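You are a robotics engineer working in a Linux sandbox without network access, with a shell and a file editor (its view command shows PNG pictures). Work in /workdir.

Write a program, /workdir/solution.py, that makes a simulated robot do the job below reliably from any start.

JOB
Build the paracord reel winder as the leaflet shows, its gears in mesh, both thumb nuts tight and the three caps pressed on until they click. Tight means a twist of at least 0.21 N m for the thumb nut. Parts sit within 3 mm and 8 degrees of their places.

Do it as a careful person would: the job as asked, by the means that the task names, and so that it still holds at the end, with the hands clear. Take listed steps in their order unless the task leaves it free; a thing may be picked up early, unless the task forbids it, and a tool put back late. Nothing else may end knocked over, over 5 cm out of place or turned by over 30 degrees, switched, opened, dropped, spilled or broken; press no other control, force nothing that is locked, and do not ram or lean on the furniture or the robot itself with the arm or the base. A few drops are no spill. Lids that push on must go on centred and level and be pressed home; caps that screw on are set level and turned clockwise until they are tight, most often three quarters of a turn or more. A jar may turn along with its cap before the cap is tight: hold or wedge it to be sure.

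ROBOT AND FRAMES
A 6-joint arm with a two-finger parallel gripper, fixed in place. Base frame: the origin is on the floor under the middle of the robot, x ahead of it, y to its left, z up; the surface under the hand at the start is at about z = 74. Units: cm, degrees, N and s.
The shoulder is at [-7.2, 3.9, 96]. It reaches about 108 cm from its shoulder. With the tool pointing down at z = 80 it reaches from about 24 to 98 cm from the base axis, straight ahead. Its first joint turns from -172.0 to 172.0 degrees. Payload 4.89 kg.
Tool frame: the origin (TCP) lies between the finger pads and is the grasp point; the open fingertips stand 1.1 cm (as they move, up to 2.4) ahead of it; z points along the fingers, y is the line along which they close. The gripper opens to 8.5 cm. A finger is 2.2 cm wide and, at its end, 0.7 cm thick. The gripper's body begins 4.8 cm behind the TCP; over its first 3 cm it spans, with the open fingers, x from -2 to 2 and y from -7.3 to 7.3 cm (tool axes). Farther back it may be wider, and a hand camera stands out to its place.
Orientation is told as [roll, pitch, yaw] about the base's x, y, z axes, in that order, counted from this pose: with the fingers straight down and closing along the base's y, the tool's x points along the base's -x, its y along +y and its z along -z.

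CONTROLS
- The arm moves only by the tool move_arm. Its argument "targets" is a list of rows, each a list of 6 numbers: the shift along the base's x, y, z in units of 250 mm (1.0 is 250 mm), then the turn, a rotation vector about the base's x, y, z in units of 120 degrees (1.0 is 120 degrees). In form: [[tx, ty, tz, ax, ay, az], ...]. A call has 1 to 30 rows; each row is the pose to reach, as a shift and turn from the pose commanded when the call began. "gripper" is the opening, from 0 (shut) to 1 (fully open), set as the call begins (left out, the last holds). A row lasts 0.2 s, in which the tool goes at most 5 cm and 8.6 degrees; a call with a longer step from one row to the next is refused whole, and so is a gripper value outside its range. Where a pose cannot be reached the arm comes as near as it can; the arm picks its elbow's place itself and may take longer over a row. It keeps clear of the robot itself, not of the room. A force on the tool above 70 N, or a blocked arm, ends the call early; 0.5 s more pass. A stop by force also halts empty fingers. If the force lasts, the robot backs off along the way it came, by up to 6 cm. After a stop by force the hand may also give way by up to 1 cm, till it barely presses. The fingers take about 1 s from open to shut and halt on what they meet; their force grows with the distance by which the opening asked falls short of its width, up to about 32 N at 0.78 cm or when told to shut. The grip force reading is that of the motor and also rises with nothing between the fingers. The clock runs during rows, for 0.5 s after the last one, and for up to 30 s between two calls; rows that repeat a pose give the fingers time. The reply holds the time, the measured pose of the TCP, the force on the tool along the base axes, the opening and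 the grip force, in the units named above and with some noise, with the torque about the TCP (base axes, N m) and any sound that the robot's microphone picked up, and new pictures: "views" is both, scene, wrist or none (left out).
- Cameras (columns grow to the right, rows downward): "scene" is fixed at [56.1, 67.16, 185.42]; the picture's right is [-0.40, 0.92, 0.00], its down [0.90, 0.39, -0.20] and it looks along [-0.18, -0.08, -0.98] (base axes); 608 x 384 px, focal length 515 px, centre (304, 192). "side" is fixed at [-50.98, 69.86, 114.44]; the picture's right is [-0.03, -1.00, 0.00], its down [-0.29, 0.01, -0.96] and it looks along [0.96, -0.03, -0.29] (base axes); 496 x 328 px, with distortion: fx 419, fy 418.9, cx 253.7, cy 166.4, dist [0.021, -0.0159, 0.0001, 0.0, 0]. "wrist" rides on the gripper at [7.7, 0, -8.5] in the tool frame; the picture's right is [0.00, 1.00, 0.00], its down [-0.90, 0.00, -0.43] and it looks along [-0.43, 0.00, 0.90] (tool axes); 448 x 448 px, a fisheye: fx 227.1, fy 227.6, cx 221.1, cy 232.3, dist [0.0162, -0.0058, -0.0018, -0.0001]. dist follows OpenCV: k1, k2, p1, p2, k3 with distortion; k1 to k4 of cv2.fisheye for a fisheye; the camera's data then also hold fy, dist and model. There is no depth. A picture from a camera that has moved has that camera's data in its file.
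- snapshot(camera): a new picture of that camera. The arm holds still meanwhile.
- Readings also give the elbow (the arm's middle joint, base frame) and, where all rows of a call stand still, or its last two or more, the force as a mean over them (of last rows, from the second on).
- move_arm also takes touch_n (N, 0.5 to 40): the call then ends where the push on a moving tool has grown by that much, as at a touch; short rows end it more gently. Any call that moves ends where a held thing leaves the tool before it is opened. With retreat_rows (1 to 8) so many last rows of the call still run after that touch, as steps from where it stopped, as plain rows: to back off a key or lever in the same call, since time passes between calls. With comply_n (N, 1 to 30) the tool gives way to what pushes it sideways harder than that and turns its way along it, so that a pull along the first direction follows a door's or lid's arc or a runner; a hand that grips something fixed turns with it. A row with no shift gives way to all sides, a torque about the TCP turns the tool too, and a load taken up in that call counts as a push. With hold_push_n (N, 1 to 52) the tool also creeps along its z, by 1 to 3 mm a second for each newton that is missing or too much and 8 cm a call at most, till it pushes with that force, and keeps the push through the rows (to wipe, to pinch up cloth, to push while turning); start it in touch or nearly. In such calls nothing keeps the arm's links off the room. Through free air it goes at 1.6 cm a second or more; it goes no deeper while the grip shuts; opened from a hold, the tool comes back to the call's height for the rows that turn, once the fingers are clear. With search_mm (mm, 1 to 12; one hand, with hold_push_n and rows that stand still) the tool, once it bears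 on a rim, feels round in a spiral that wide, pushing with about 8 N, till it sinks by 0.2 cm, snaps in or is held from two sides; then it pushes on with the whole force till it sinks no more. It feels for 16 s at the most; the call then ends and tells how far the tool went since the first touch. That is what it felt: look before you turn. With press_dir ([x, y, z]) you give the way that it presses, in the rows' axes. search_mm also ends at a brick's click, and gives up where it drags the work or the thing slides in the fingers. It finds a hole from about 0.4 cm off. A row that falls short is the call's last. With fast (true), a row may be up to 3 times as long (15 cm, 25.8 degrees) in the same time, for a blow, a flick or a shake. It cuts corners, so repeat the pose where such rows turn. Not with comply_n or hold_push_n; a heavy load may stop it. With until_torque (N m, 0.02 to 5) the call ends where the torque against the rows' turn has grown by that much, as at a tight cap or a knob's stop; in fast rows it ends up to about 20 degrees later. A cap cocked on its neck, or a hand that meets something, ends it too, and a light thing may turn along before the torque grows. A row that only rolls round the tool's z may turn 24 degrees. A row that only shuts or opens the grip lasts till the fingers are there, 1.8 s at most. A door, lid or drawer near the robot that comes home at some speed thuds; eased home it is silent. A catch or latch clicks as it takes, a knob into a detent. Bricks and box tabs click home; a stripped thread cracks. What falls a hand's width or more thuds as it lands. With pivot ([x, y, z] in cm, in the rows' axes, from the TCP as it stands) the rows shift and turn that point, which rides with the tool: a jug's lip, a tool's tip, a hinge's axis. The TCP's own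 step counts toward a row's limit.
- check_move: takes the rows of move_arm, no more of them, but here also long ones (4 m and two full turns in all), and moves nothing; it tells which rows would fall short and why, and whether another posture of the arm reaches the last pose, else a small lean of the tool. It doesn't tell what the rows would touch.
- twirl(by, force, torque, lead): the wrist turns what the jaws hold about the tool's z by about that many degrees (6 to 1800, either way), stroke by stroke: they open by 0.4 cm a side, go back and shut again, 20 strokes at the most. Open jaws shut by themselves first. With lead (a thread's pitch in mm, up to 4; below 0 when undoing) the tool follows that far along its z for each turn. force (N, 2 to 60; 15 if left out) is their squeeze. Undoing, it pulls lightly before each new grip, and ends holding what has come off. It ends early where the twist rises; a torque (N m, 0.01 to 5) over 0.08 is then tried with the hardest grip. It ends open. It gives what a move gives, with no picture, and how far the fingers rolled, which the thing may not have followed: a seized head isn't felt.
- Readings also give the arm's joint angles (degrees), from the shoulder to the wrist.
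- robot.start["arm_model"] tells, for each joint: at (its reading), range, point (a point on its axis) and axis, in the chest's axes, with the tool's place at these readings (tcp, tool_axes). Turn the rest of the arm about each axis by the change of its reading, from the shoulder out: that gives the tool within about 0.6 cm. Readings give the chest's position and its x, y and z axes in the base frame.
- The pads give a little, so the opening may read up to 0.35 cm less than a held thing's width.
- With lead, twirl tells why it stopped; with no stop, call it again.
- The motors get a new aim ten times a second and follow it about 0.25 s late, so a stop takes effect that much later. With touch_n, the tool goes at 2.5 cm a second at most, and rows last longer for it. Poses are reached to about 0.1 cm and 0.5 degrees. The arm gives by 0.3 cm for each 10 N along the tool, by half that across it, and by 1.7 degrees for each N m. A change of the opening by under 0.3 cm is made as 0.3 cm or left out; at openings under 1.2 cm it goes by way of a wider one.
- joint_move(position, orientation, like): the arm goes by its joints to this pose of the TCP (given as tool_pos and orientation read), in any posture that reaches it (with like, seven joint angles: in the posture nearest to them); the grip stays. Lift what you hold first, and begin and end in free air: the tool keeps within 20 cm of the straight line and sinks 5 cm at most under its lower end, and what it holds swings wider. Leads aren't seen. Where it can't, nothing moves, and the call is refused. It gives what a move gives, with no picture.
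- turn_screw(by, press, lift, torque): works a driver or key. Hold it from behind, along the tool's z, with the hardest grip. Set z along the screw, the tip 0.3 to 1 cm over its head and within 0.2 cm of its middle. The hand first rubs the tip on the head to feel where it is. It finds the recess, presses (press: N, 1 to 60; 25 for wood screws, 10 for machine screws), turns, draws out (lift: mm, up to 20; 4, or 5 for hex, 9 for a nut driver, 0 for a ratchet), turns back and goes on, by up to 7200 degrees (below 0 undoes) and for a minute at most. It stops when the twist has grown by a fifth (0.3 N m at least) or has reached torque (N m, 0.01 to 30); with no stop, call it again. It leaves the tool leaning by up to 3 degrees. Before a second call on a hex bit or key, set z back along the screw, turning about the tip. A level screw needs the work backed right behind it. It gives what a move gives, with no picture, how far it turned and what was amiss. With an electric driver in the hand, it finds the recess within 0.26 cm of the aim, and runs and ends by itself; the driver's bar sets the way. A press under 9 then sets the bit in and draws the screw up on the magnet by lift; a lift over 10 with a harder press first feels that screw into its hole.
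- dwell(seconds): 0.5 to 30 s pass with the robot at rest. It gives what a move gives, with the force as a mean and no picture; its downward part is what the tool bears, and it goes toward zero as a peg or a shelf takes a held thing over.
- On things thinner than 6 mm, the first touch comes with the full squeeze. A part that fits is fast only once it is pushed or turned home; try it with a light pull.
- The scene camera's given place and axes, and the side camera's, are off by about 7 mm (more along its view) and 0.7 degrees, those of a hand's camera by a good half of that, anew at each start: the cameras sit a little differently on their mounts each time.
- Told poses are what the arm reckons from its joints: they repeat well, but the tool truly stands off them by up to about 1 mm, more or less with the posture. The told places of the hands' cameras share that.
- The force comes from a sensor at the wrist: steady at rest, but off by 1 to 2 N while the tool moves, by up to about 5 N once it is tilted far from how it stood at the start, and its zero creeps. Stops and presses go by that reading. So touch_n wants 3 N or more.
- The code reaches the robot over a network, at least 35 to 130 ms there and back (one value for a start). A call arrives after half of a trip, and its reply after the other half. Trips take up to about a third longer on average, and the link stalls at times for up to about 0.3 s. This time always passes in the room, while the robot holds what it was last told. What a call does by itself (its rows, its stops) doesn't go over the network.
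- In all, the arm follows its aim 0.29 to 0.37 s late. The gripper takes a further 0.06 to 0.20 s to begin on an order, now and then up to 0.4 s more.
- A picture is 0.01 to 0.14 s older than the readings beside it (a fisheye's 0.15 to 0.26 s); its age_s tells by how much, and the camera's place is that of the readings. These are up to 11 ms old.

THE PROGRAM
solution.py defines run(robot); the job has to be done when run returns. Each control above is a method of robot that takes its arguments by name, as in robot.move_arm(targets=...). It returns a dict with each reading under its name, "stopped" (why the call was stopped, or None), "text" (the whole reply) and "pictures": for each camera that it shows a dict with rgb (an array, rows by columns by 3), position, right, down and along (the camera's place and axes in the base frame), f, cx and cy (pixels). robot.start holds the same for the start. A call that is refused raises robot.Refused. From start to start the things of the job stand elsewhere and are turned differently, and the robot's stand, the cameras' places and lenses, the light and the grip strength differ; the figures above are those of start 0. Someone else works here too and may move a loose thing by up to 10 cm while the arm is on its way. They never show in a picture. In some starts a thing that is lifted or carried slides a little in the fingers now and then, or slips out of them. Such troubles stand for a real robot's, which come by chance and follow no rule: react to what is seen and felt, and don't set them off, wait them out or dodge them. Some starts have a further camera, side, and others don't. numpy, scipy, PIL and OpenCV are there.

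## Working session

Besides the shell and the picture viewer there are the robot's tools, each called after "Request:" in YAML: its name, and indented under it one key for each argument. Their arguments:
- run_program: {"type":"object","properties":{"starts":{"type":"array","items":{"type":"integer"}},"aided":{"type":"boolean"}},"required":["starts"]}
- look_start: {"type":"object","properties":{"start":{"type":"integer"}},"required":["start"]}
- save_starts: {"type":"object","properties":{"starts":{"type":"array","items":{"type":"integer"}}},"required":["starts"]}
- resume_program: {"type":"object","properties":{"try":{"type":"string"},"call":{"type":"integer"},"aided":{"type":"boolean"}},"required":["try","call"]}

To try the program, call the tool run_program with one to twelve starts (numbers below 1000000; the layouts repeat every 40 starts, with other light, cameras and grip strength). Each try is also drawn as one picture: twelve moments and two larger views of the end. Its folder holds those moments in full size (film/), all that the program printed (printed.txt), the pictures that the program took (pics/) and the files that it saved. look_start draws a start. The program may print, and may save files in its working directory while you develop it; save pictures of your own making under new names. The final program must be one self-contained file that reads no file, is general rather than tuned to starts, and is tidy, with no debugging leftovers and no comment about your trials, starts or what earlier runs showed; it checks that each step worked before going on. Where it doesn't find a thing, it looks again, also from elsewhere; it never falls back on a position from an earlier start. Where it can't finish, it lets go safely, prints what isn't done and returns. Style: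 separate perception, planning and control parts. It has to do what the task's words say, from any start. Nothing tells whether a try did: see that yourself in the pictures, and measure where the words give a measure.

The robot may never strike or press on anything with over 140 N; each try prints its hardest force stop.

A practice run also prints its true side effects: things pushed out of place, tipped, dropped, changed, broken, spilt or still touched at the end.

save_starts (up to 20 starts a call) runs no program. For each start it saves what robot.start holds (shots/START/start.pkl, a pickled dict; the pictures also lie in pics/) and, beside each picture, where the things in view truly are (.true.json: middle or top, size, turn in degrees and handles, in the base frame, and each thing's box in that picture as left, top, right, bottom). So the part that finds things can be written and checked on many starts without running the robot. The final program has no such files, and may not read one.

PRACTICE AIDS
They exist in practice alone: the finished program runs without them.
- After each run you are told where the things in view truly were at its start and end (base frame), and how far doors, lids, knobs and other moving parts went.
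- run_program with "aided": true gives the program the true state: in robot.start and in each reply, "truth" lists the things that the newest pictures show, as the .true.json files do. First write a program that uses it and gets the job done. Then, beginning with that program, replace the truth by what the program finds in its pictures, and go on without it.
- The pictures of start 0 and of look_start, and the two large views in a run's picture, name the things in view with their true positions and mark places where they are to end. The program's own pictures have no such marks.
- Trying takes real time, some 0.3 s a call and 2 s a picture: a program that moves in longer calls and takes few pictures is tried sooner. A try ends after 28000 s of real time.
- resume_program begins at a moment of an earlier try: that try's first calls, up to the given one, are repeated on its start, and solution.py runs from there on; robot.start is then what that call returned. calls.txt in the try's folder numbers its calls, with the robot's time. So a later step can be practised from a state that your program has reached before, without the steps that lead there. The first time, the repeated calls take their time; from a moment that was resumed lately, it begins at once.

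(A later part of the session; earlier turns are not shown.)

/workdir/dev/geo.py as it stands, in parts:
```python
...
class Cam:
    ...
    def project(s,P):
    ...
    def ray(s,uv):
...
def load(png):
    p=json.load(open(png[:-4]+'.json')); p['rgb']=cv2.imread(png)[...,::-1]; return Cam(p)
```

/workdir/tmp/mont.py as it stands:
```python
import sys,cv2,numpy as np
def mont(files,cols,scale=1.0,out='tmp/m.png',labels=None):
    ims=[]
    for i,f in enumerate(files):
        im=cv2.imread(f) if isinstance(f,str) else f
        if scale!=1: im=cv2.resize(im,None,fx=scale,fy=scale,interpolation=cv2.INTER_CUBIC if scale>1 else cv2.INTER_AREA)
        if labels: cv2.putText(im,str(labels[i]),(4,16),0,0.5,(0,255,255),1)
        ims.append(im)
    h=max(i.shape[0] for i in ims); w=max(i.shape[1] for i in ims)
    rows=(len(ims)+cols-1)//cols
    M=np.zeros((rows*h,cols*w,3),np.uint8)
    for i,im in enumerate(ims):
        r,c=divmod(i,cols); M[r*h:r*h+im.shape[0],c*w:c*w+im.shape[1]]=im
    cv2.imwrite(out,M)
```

View /workdir/tmp/m.png

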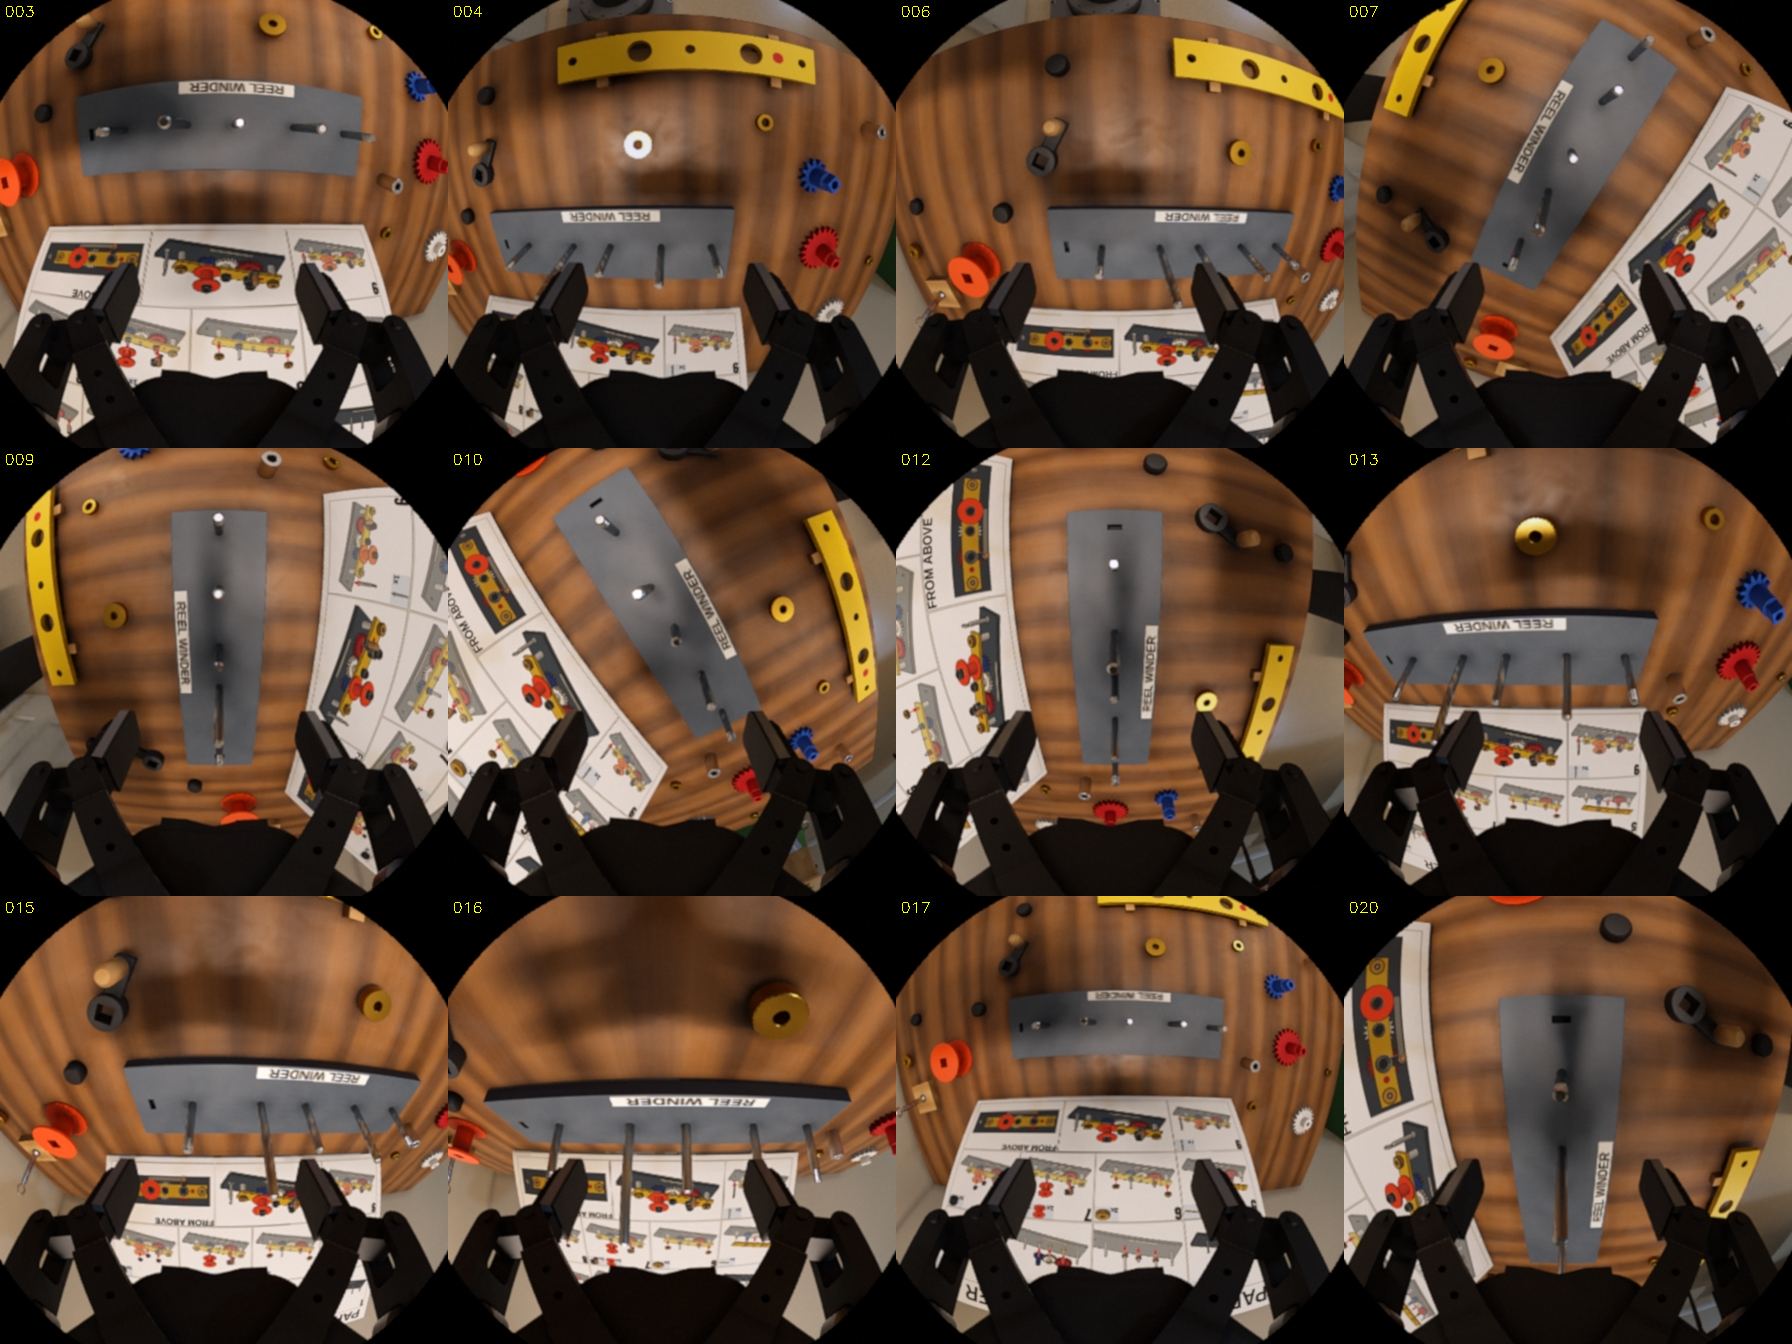

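View /workdir/tmp/m2.png

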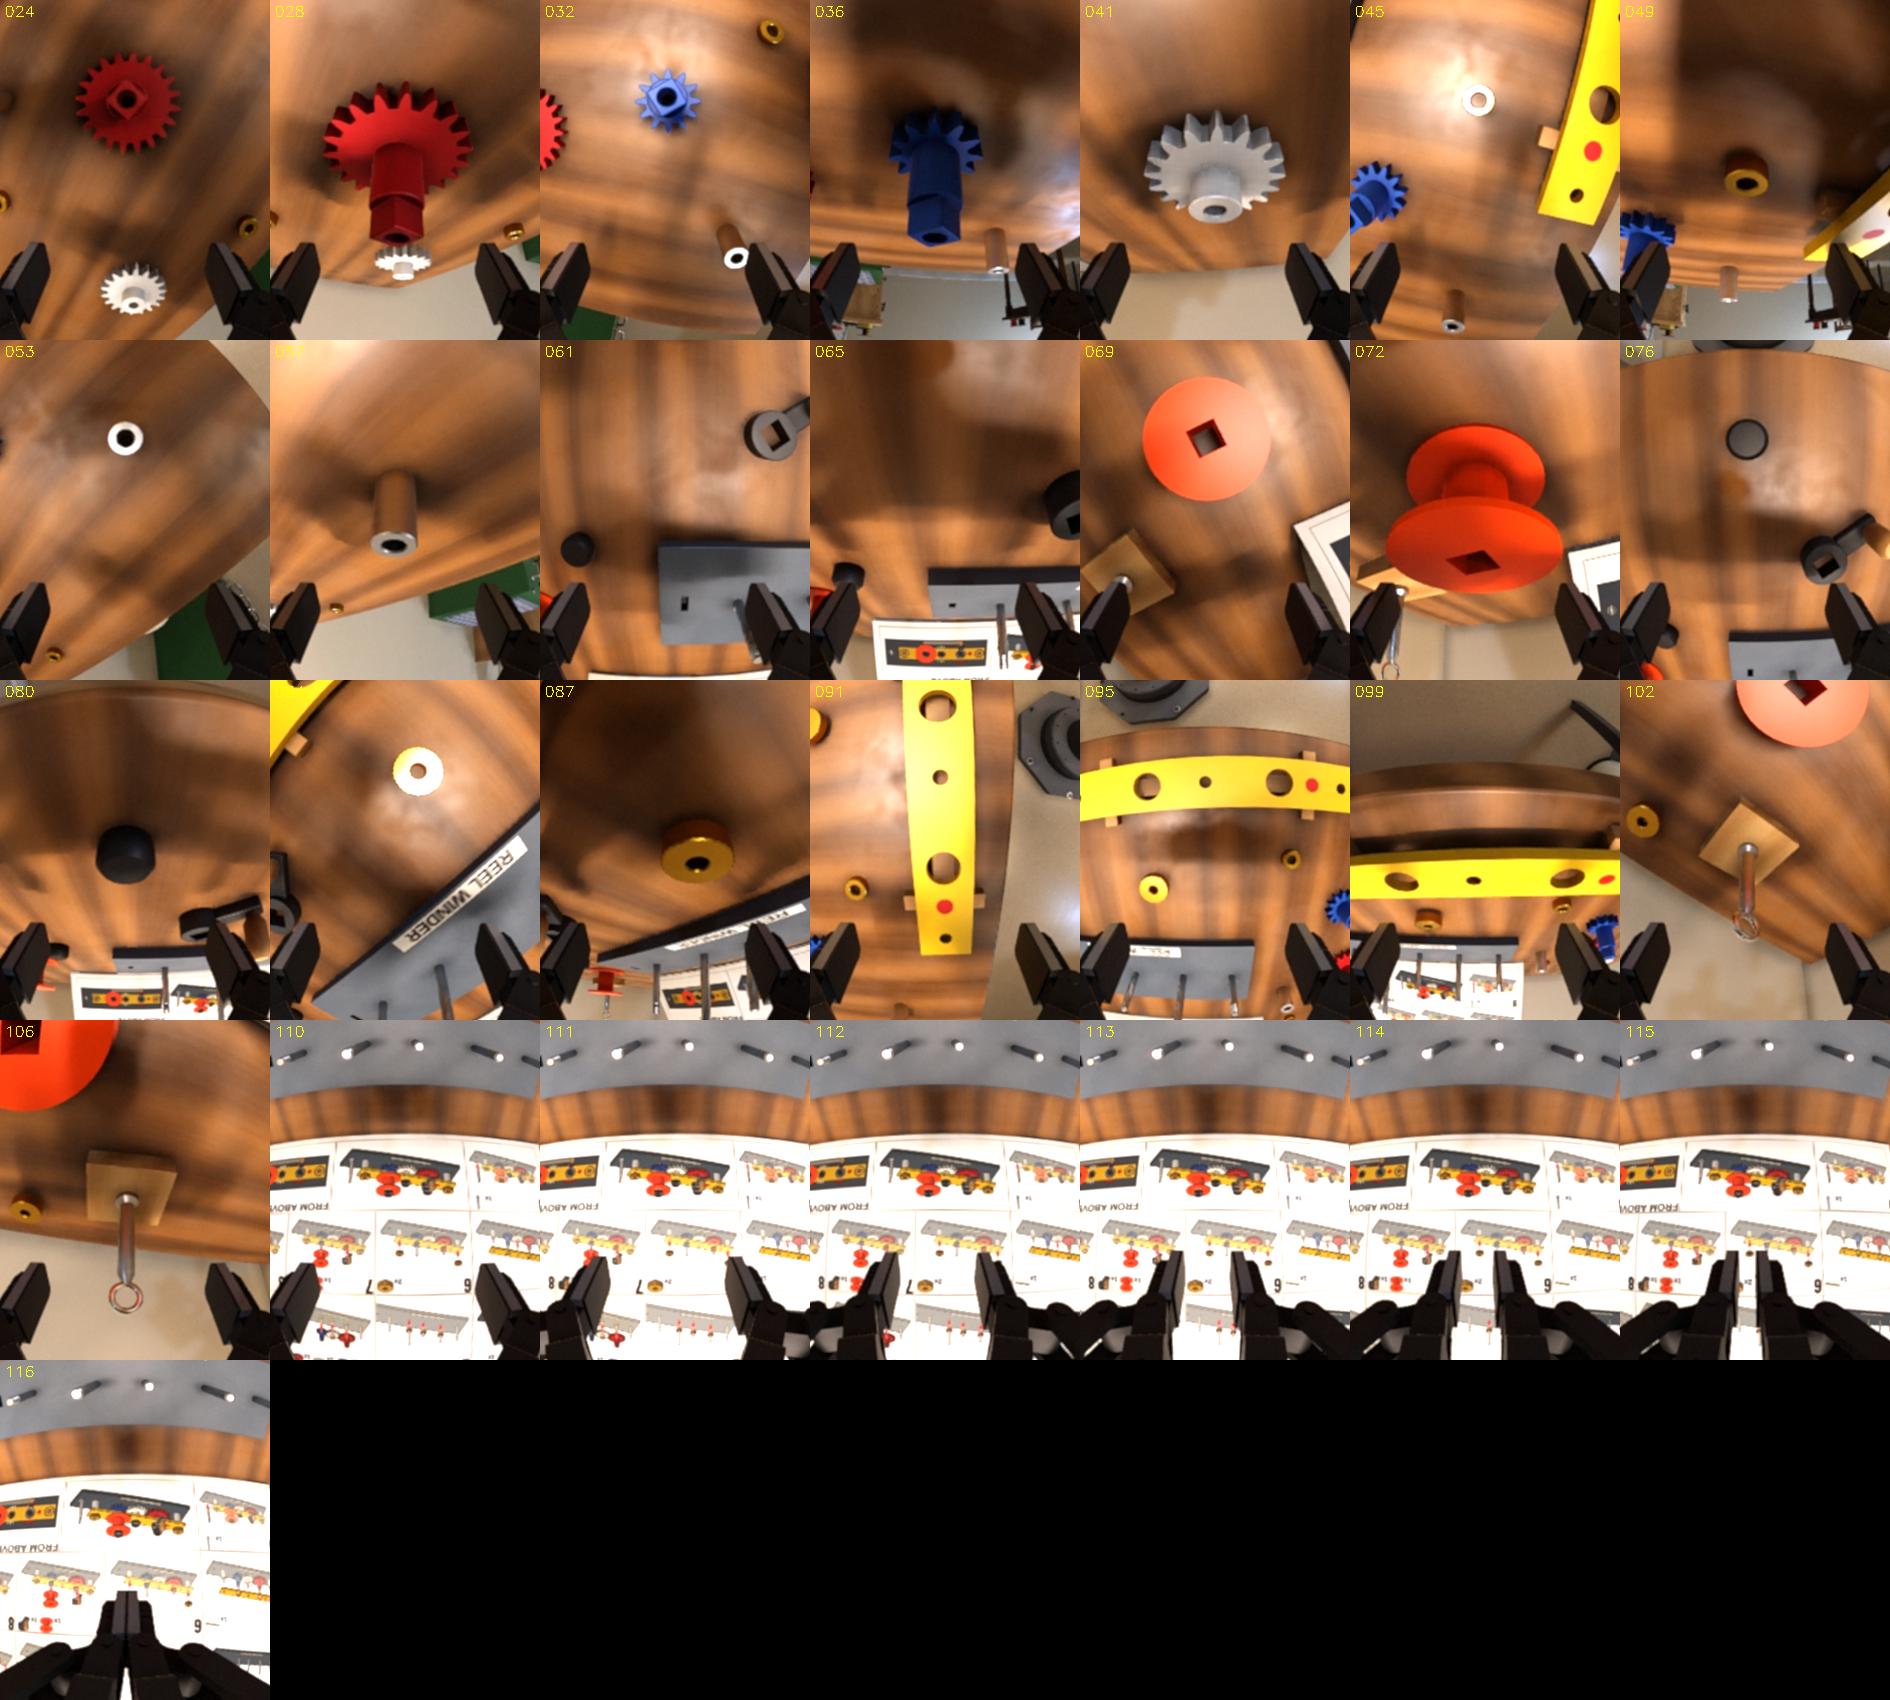

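```bash
cd /workdir; cat > dev/ba.py <<'E'
# offline feature bundle adjustment of the hand camera mount
import sys,glob; sys.path.insert(0,'/workdir/dev')
from geo import *
from scipy.optimize import least_squares
import copy
def fix(c,x):
    d=copy.copy(c); d.pos=c.pos+x[:3]@c.M; d.M=Rot.from_rotvec(x[3:6],degrees=True).as_matrix()@c.M
    if len(x)>6: d.fx=c.fx+x[6]; d.fy=c.fy+x[7]; d.cx=c.cx+x[8]; d.cy=c.cy+x[9]; d.dist=c.dist+np.array([x[10],0,0,0])
    return d
def rect(c,O,U,V,w,h,res):
    a,b=np.meshgrid(np.arange(0,w,res),np.arange(0,h,res))
    P=O+a[...,None]*U+b[...,None]*V
    uv=c.project(P).astype(np.float32)
    return cv2.remap(np.ascontiguousarray(c.rgb),uv[...,0],uv[...,1],cv2.INTER_CUBIC),uv
if __name__=='__main__':
    fs=sorted(glob.glob('runs/005_start0/pics/*wrist.png'))[1:13]+sorted(glob.glob('runs/004_start0/pics/*wrist.png'))[1:14]
    cams=[load(f) for f in fs]
    BL=np.array([36.05,79.9,74]); BR=np.array([66.0,50.4,74]); up=np.array([10.85,11.1,27.])
    U=(BR-BL)/np.linalg.norm(BR-BL); V=up/np.linalg.norm(up)
    planes=[(BL,U,V,42,30,0.08),(np.array([41.9,59.9,75])-16*np.array([.7071,-.7071,0])-5*np.array([.7071,.7071,0]),np.array([.7071,-.7071,0]),np.array([.7071,.7071,0]),32,10,0.08)]
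    sift=cv2.SIFT_create(contrastThreshold=0.03); M=[]
    for pl in planes:
        F=[]
        for c in cams:
            im,uv=rect(c,*pl); g=cv2.cvtColor(im,cv2.COLOR_RGB2GRAY)
            m=((np.hypot(uv[...,0]-221,uv[...,1]-232)<205)&((uv[...,1]<255)|((abs(uv[...,0]-221)<55)&(uv[...,1]<350)))).astype(np.uint8)
            k,d=sift.detectAndCompute(g,m); 
            p=np.array([q.pt for q in k]).reshape(-1,2)-0.25
            F.append((p,d,c.project(pl[0]+p[:,:1]*pl[5]*pl[1]+p[:,1:]*pl[5]*pl[2])))
        for i in range(len(cams)):
            for j in range(i):
                if len(F[i][0])<3 or len(F[j][0])<3: continue
                for m,n in cv2.BFMatcher().knnMatch(F[i][1],F[j][1],k=2):
                    if m.distance<0.7*n.distance and np.linalg.norm(F[i][0][m.queryIdx]-F[j][0][m.trainIdx])<25:
                        M.append((i,j,*F[i][2][m.queryIdx],*F[j][2][m.trainIdx],planes.index(pl) if False else (0 if pl is planes[0] else 1)))
    M=np.array(M); print(len(M)); I=M[:,0].astype(int); J=M[:,1].astype(int); K=M[:,6].astype(int)
    def res(x,n):
        cs=[fix(c,x[:n]) for c in cams]; pl=x[n:]
        out=np.zeros((len(M),2)); P=np.zeros((len(M),3))
        N0=np.cross(U,V)+pl[0]*U+pl[1]*V; N=np.where(K[:,None]==0,N0,[0,0,1.]); D=np.where(K==0,N0@BL+pl[2],75+pl[3])
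        for i,c in enumerate(cs):
            s=I==i; d=c.ray(M[s,2:4]); P[s]=c.pos+d*((D[s]-N[s]@c.pos)/np.sum(N[s]*d,1))[:,None]
        for j,c in enumerate(cs):
            s=J==j; out[s]=c.project(P[s])-M[s,4:6]
        return out.ravel()
    np.set_printoptions(precision=3,suppress=True)
    for n in (6,11):
        r=least_squares(res,np.zeros(n+4),args=(n,),loss='cauchy',f_scale=0.4)
        print(r.x,np.median(np.abs(r.fun)))
        e=r.fun.reshape(-1,2)
        print([np.round(np.median(np.linalg.norm(e[(I==i)|(J==i)],axis=1)),2).item() for i in range(len(cams))])
E
time python3 dev/ba.py
```

```text
15774
[ 0.252  0.463  0.398  0.146 -0.047  0.102 -0.001  0.001 -0.379  0.334] 0.27832718668645384
[0.48, 0.47, 0.41, 0.42, 0.45, 0.4, 0.42, 0.46, 0.46, 0.63, 0.47, 0.39, 0.79, 0.43, 0.42, 0.37, 0.91, 0.51, 0.46, 0.43, 0.43, 0.51, 0.51, 0.43, 0.41]
[ 0.246  0.463  0.351  0.177  0.068  0.105  0.821  0.385 -0.502  0.146
 -0.002 -0.001  0.001 -0.391  0.322] 0.26287167136509026
[0.47, 0.45, 0.41, 0.43, 0.45, 0.37, 0.43, 0.44, 0.44, 0.58, 0.46, 0.38, 0.65, 0.45, 0.39, 0.35, 0.89, 0.47, 0.45, 0.43, 0.43, 0.44, 0.44, 0.39, 0.42]
real	0m13.463s
user	0m17.586s
sys	0m0.462s
```

```bash
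cd /workdir; cat > dev/meas.py <<'E'
import sys,glob; sys.path.insert(0,'/workdir/dev'); sys.path.insert(0,'/workdir/tmp')
from ba import *
from mont import mont
X0=np.array([0.252,0.463,0.398,0.146,-0.047,0.102])
def C(n,run='005_start0'): return fix(load(f'/workdir/runs/{run}/pics/{n:03d}_wrist.png'),X0)
def grid(c,O,U,V,w,h,res,gain=1.3,tick=0.5,lab=''):
    O=np.array(O,float)
    a,b=np.meshgrid(np.arange(-w/2,w/2,res),np.arange(h/2,-h/2,-res))
    uv=c.project(O+a[...,None]*U+b[...,None]*V).astype(np.float32)
    im=cv2.remap(np.ascontiguousarray(c.rgb[...,::-1]),uv[...,0],uv[...,1],cv2.INTER_CUBIC)
    im=np.clip(255*(im/255.)**0.7*gain*0.8,0,255).astype(np.uint8)
    for t in np.arange(-40,40,tick):
        x=int(round((t+w/2)/res)); y=int(round((h/2-t)/res)); L=14 if abs(t%1)<1e-6 else 6
        cv2.line(im,(x,0),(x,L),(0,255,0)); cv2.line(im,(0,y),(L,y),(0,255,0))
        if L>10: cv2.putText(im,'%d'%t,(x+2,24),0,0.35,(0,255,0)); cv2.putText(im,'%d'%t,(16,y+4),0,0.35,(0,255,0))
    cv2.putText(im,lab,(30,im.shape[0]-6),0,0.5,(0,255,255))
    return im
def hv(yaw): 
    a=np.radians(yaw); return np.array([np.cos(a),np.sin(a),0]),np.array([-np.sin(a),np.cos(a),0])
Z=np.array([0,0,1.])
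E
python3 - <<'E'
import sys; sys.path.insert(0,'/workdir/dev')
from meas import *
ex,ey=hv(-45)
ims=[grid(C(3),[41.9,59.9,75.2],ex,ey,33,11,0.02),grid(C(16),[41.9,59.9,80],ex,Z,33,12,0.02),grid(C(95),[20.3,52.8,76],*hv(-43),33,7,0.02)]
cv2.imwrite('tmp/m.png',np.vstack(ims))
ims=[]
for n,P,yaw in ((24,[22.3,80.9,75],123),(24,[22.3,80.9,78.7],123),(32,[18.1,71.4,75],90),(32,[18.1,71.4,78.7],90),(41,[25.9,96.1,75],-149),(69,[63.1,43.4,78.1],136),(61,[38.1,45.9,75.4],-7),(12,[44.5,41.8,75.4],15)):
    ims.append(grid(C(n),P,*hv(yaw),7.6,7.6,0.016,lab=str(n)))
mont(ims,4,1,'tmp/m2.png')
E
```

```text
(no output)
```

View /workdir/tmp/m.png

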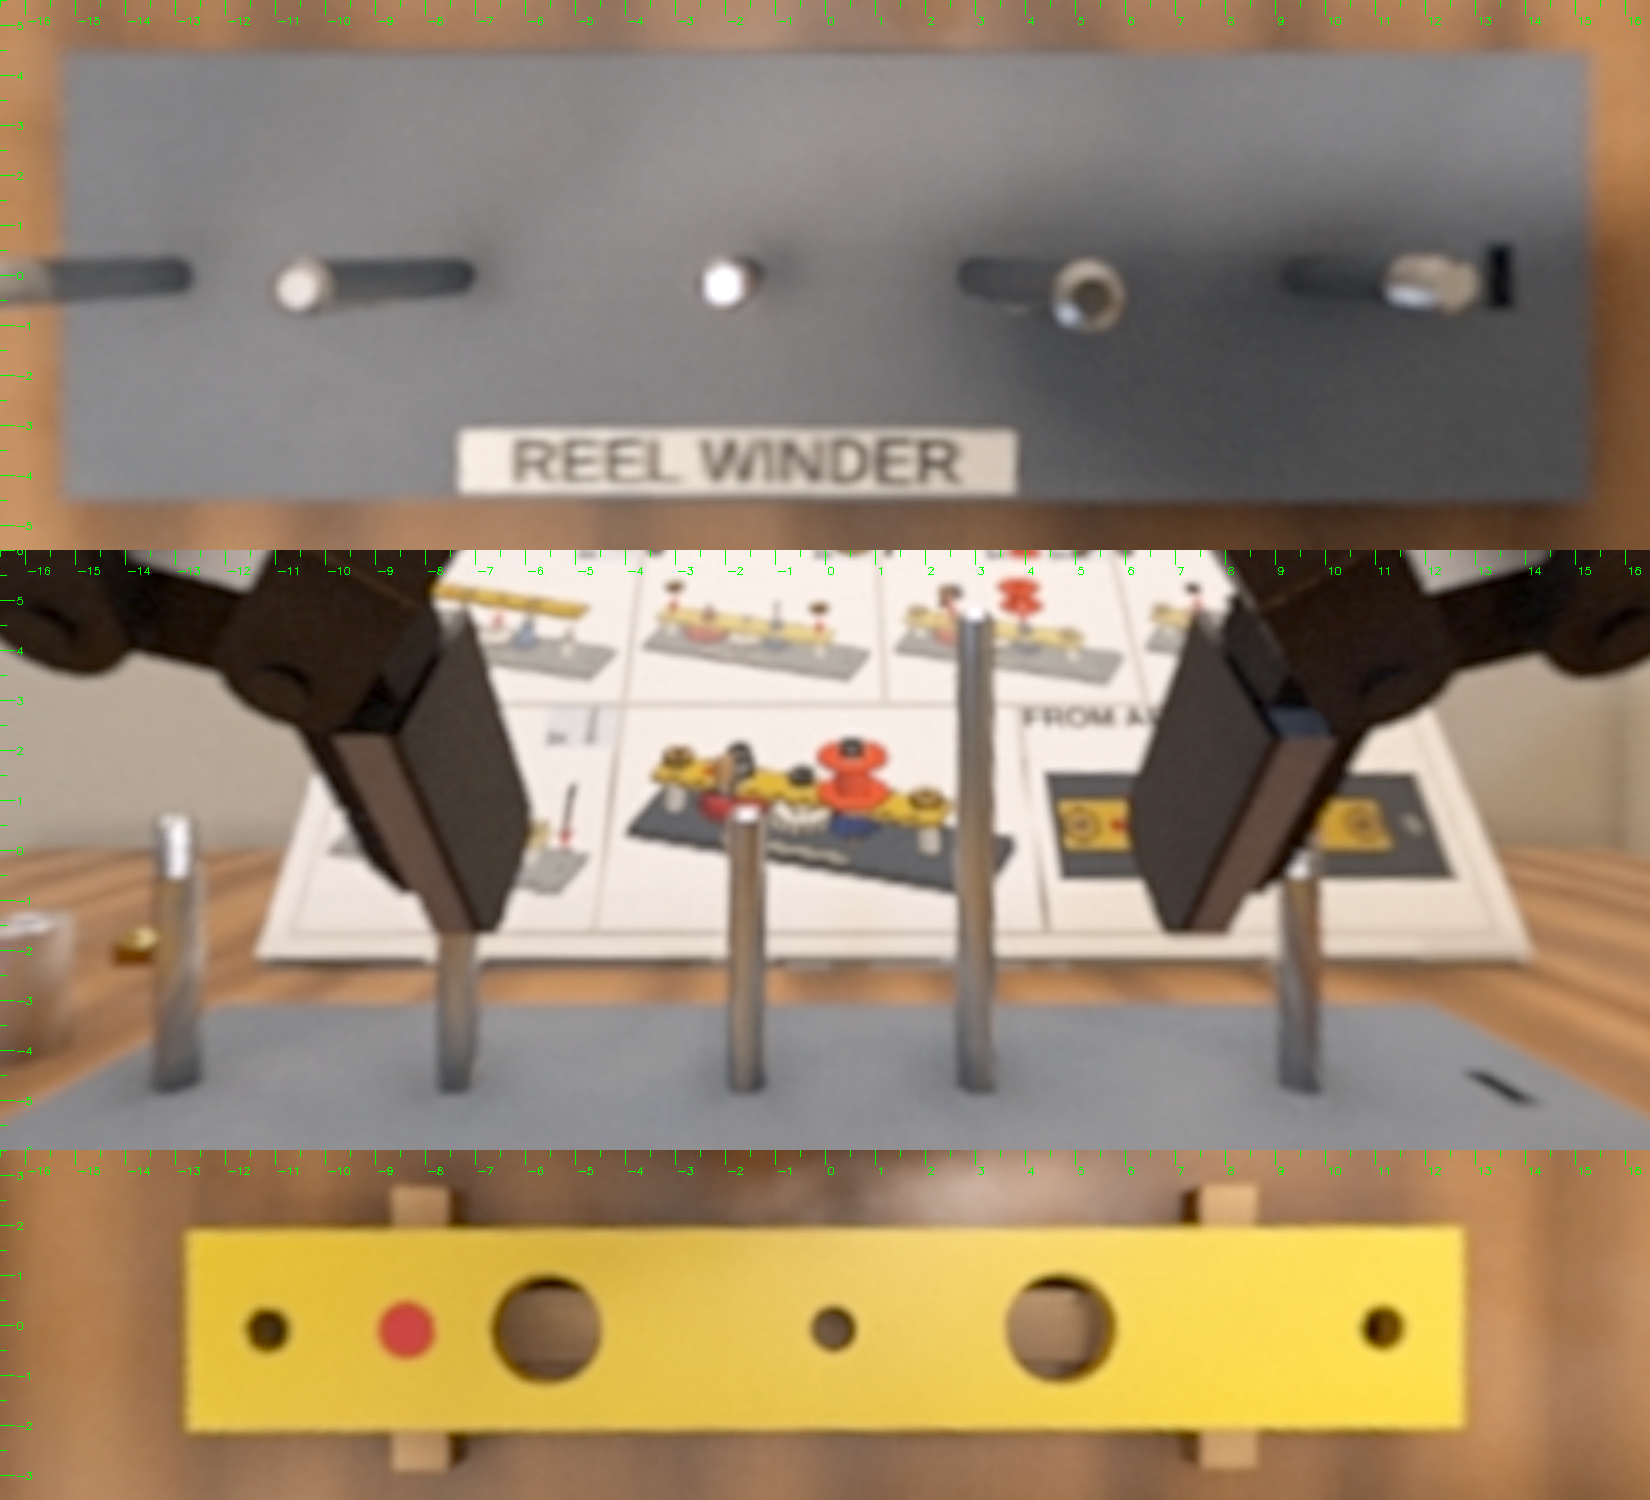

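View /workdir/tmp/m2.png

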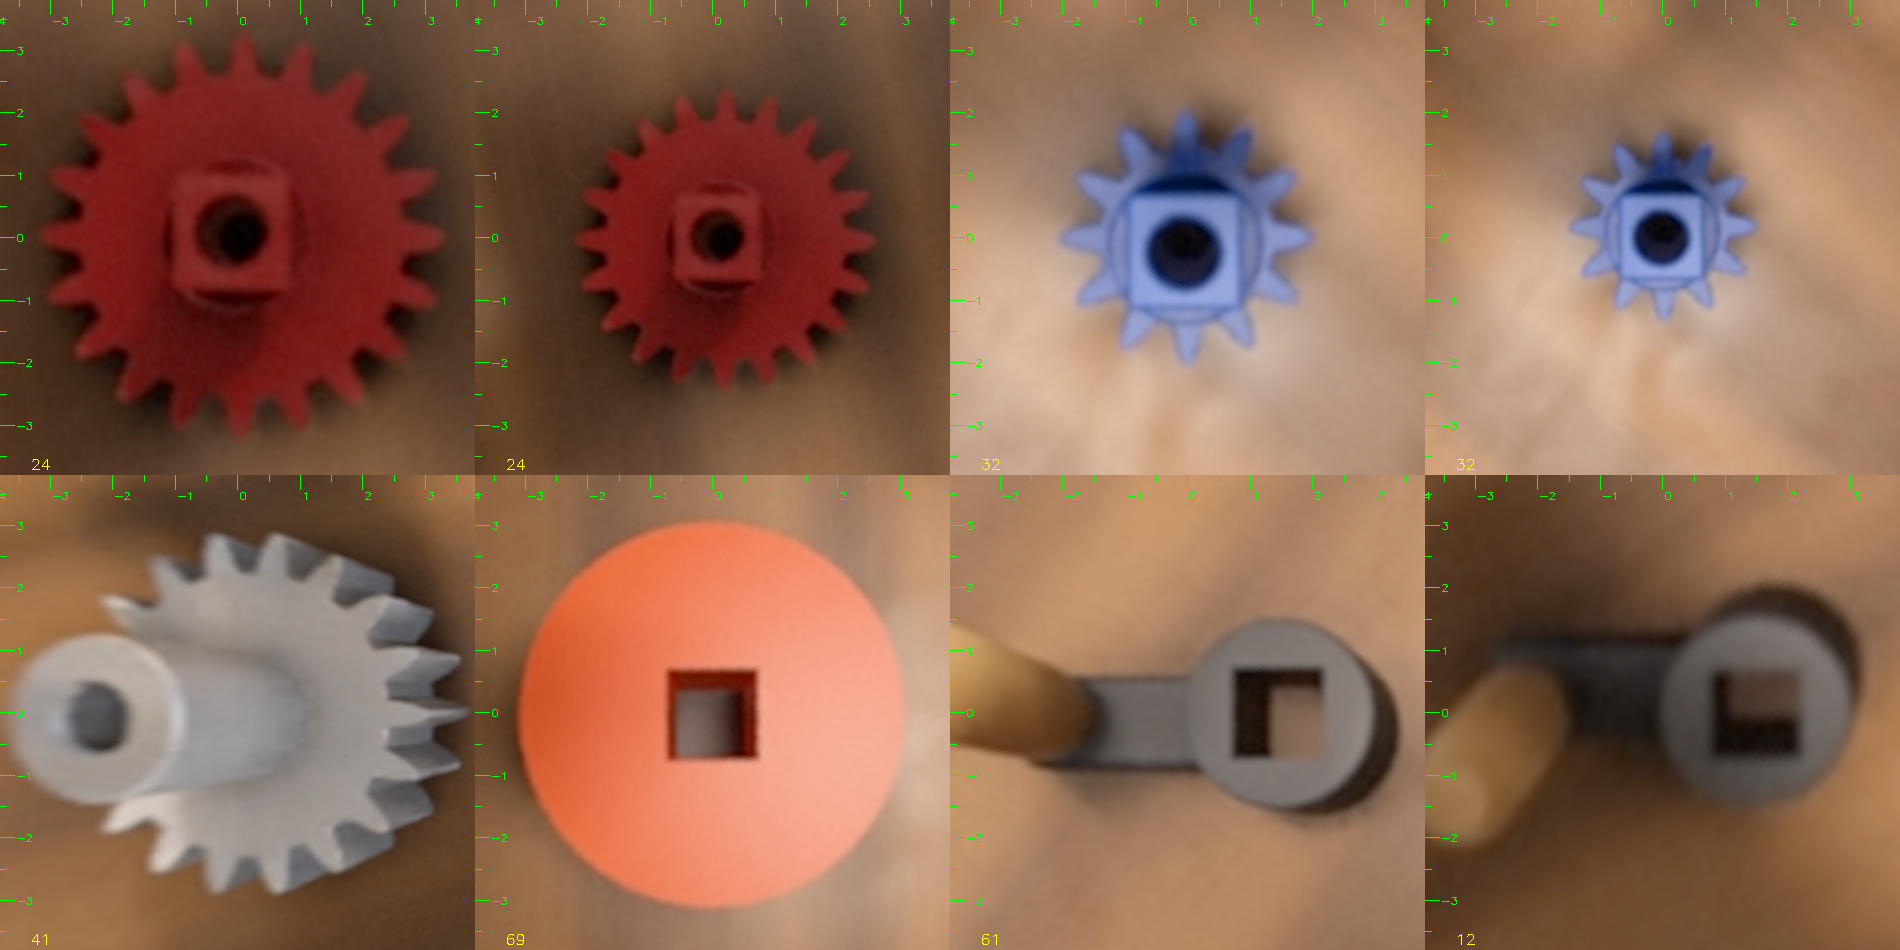

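```bash
cd /workdir; python3 - <<'E'
import sys; sys.path.insert(0,'/workdir/dev')
from meas import *
ims=[]
def side(n,P,w=7.6,h=6.6,res=0.016):
    c=C(n); d=np.array(P)-c.pos; yaw=np.degrees(np.arctan2(d[1],d[0]))
    return grid(c,P,-hv(yaw)[1],Z,w,h,res,gain=1.6,lab=f'{n} z0={P[2]} ang={np.degrees(np.arctan2(np.hypot(*d[:2]),-d[2])):.0f}')
for n,P in ((28,[22.3,80.9,76]),(36,[18.1,71.4,76]),(41,[25.9,96.1,76]),(49,[19.5,62.8,75]),(57,[7.2,72.3,76]),(72,[63.1,43.4,76]),(80,[37.8,36.6,75]),(87,[30.2,54.9,75]),(15,[45.95,42.19,76]),(106,[74.5,40.7,76]),(106,[74.5,40.7,81]),(102,[74.5,40.7,81])):
    ims.append(side(n,P))
mont(ims,4,1,'tmp/m2.png')
E
```

```text
(no output)
```

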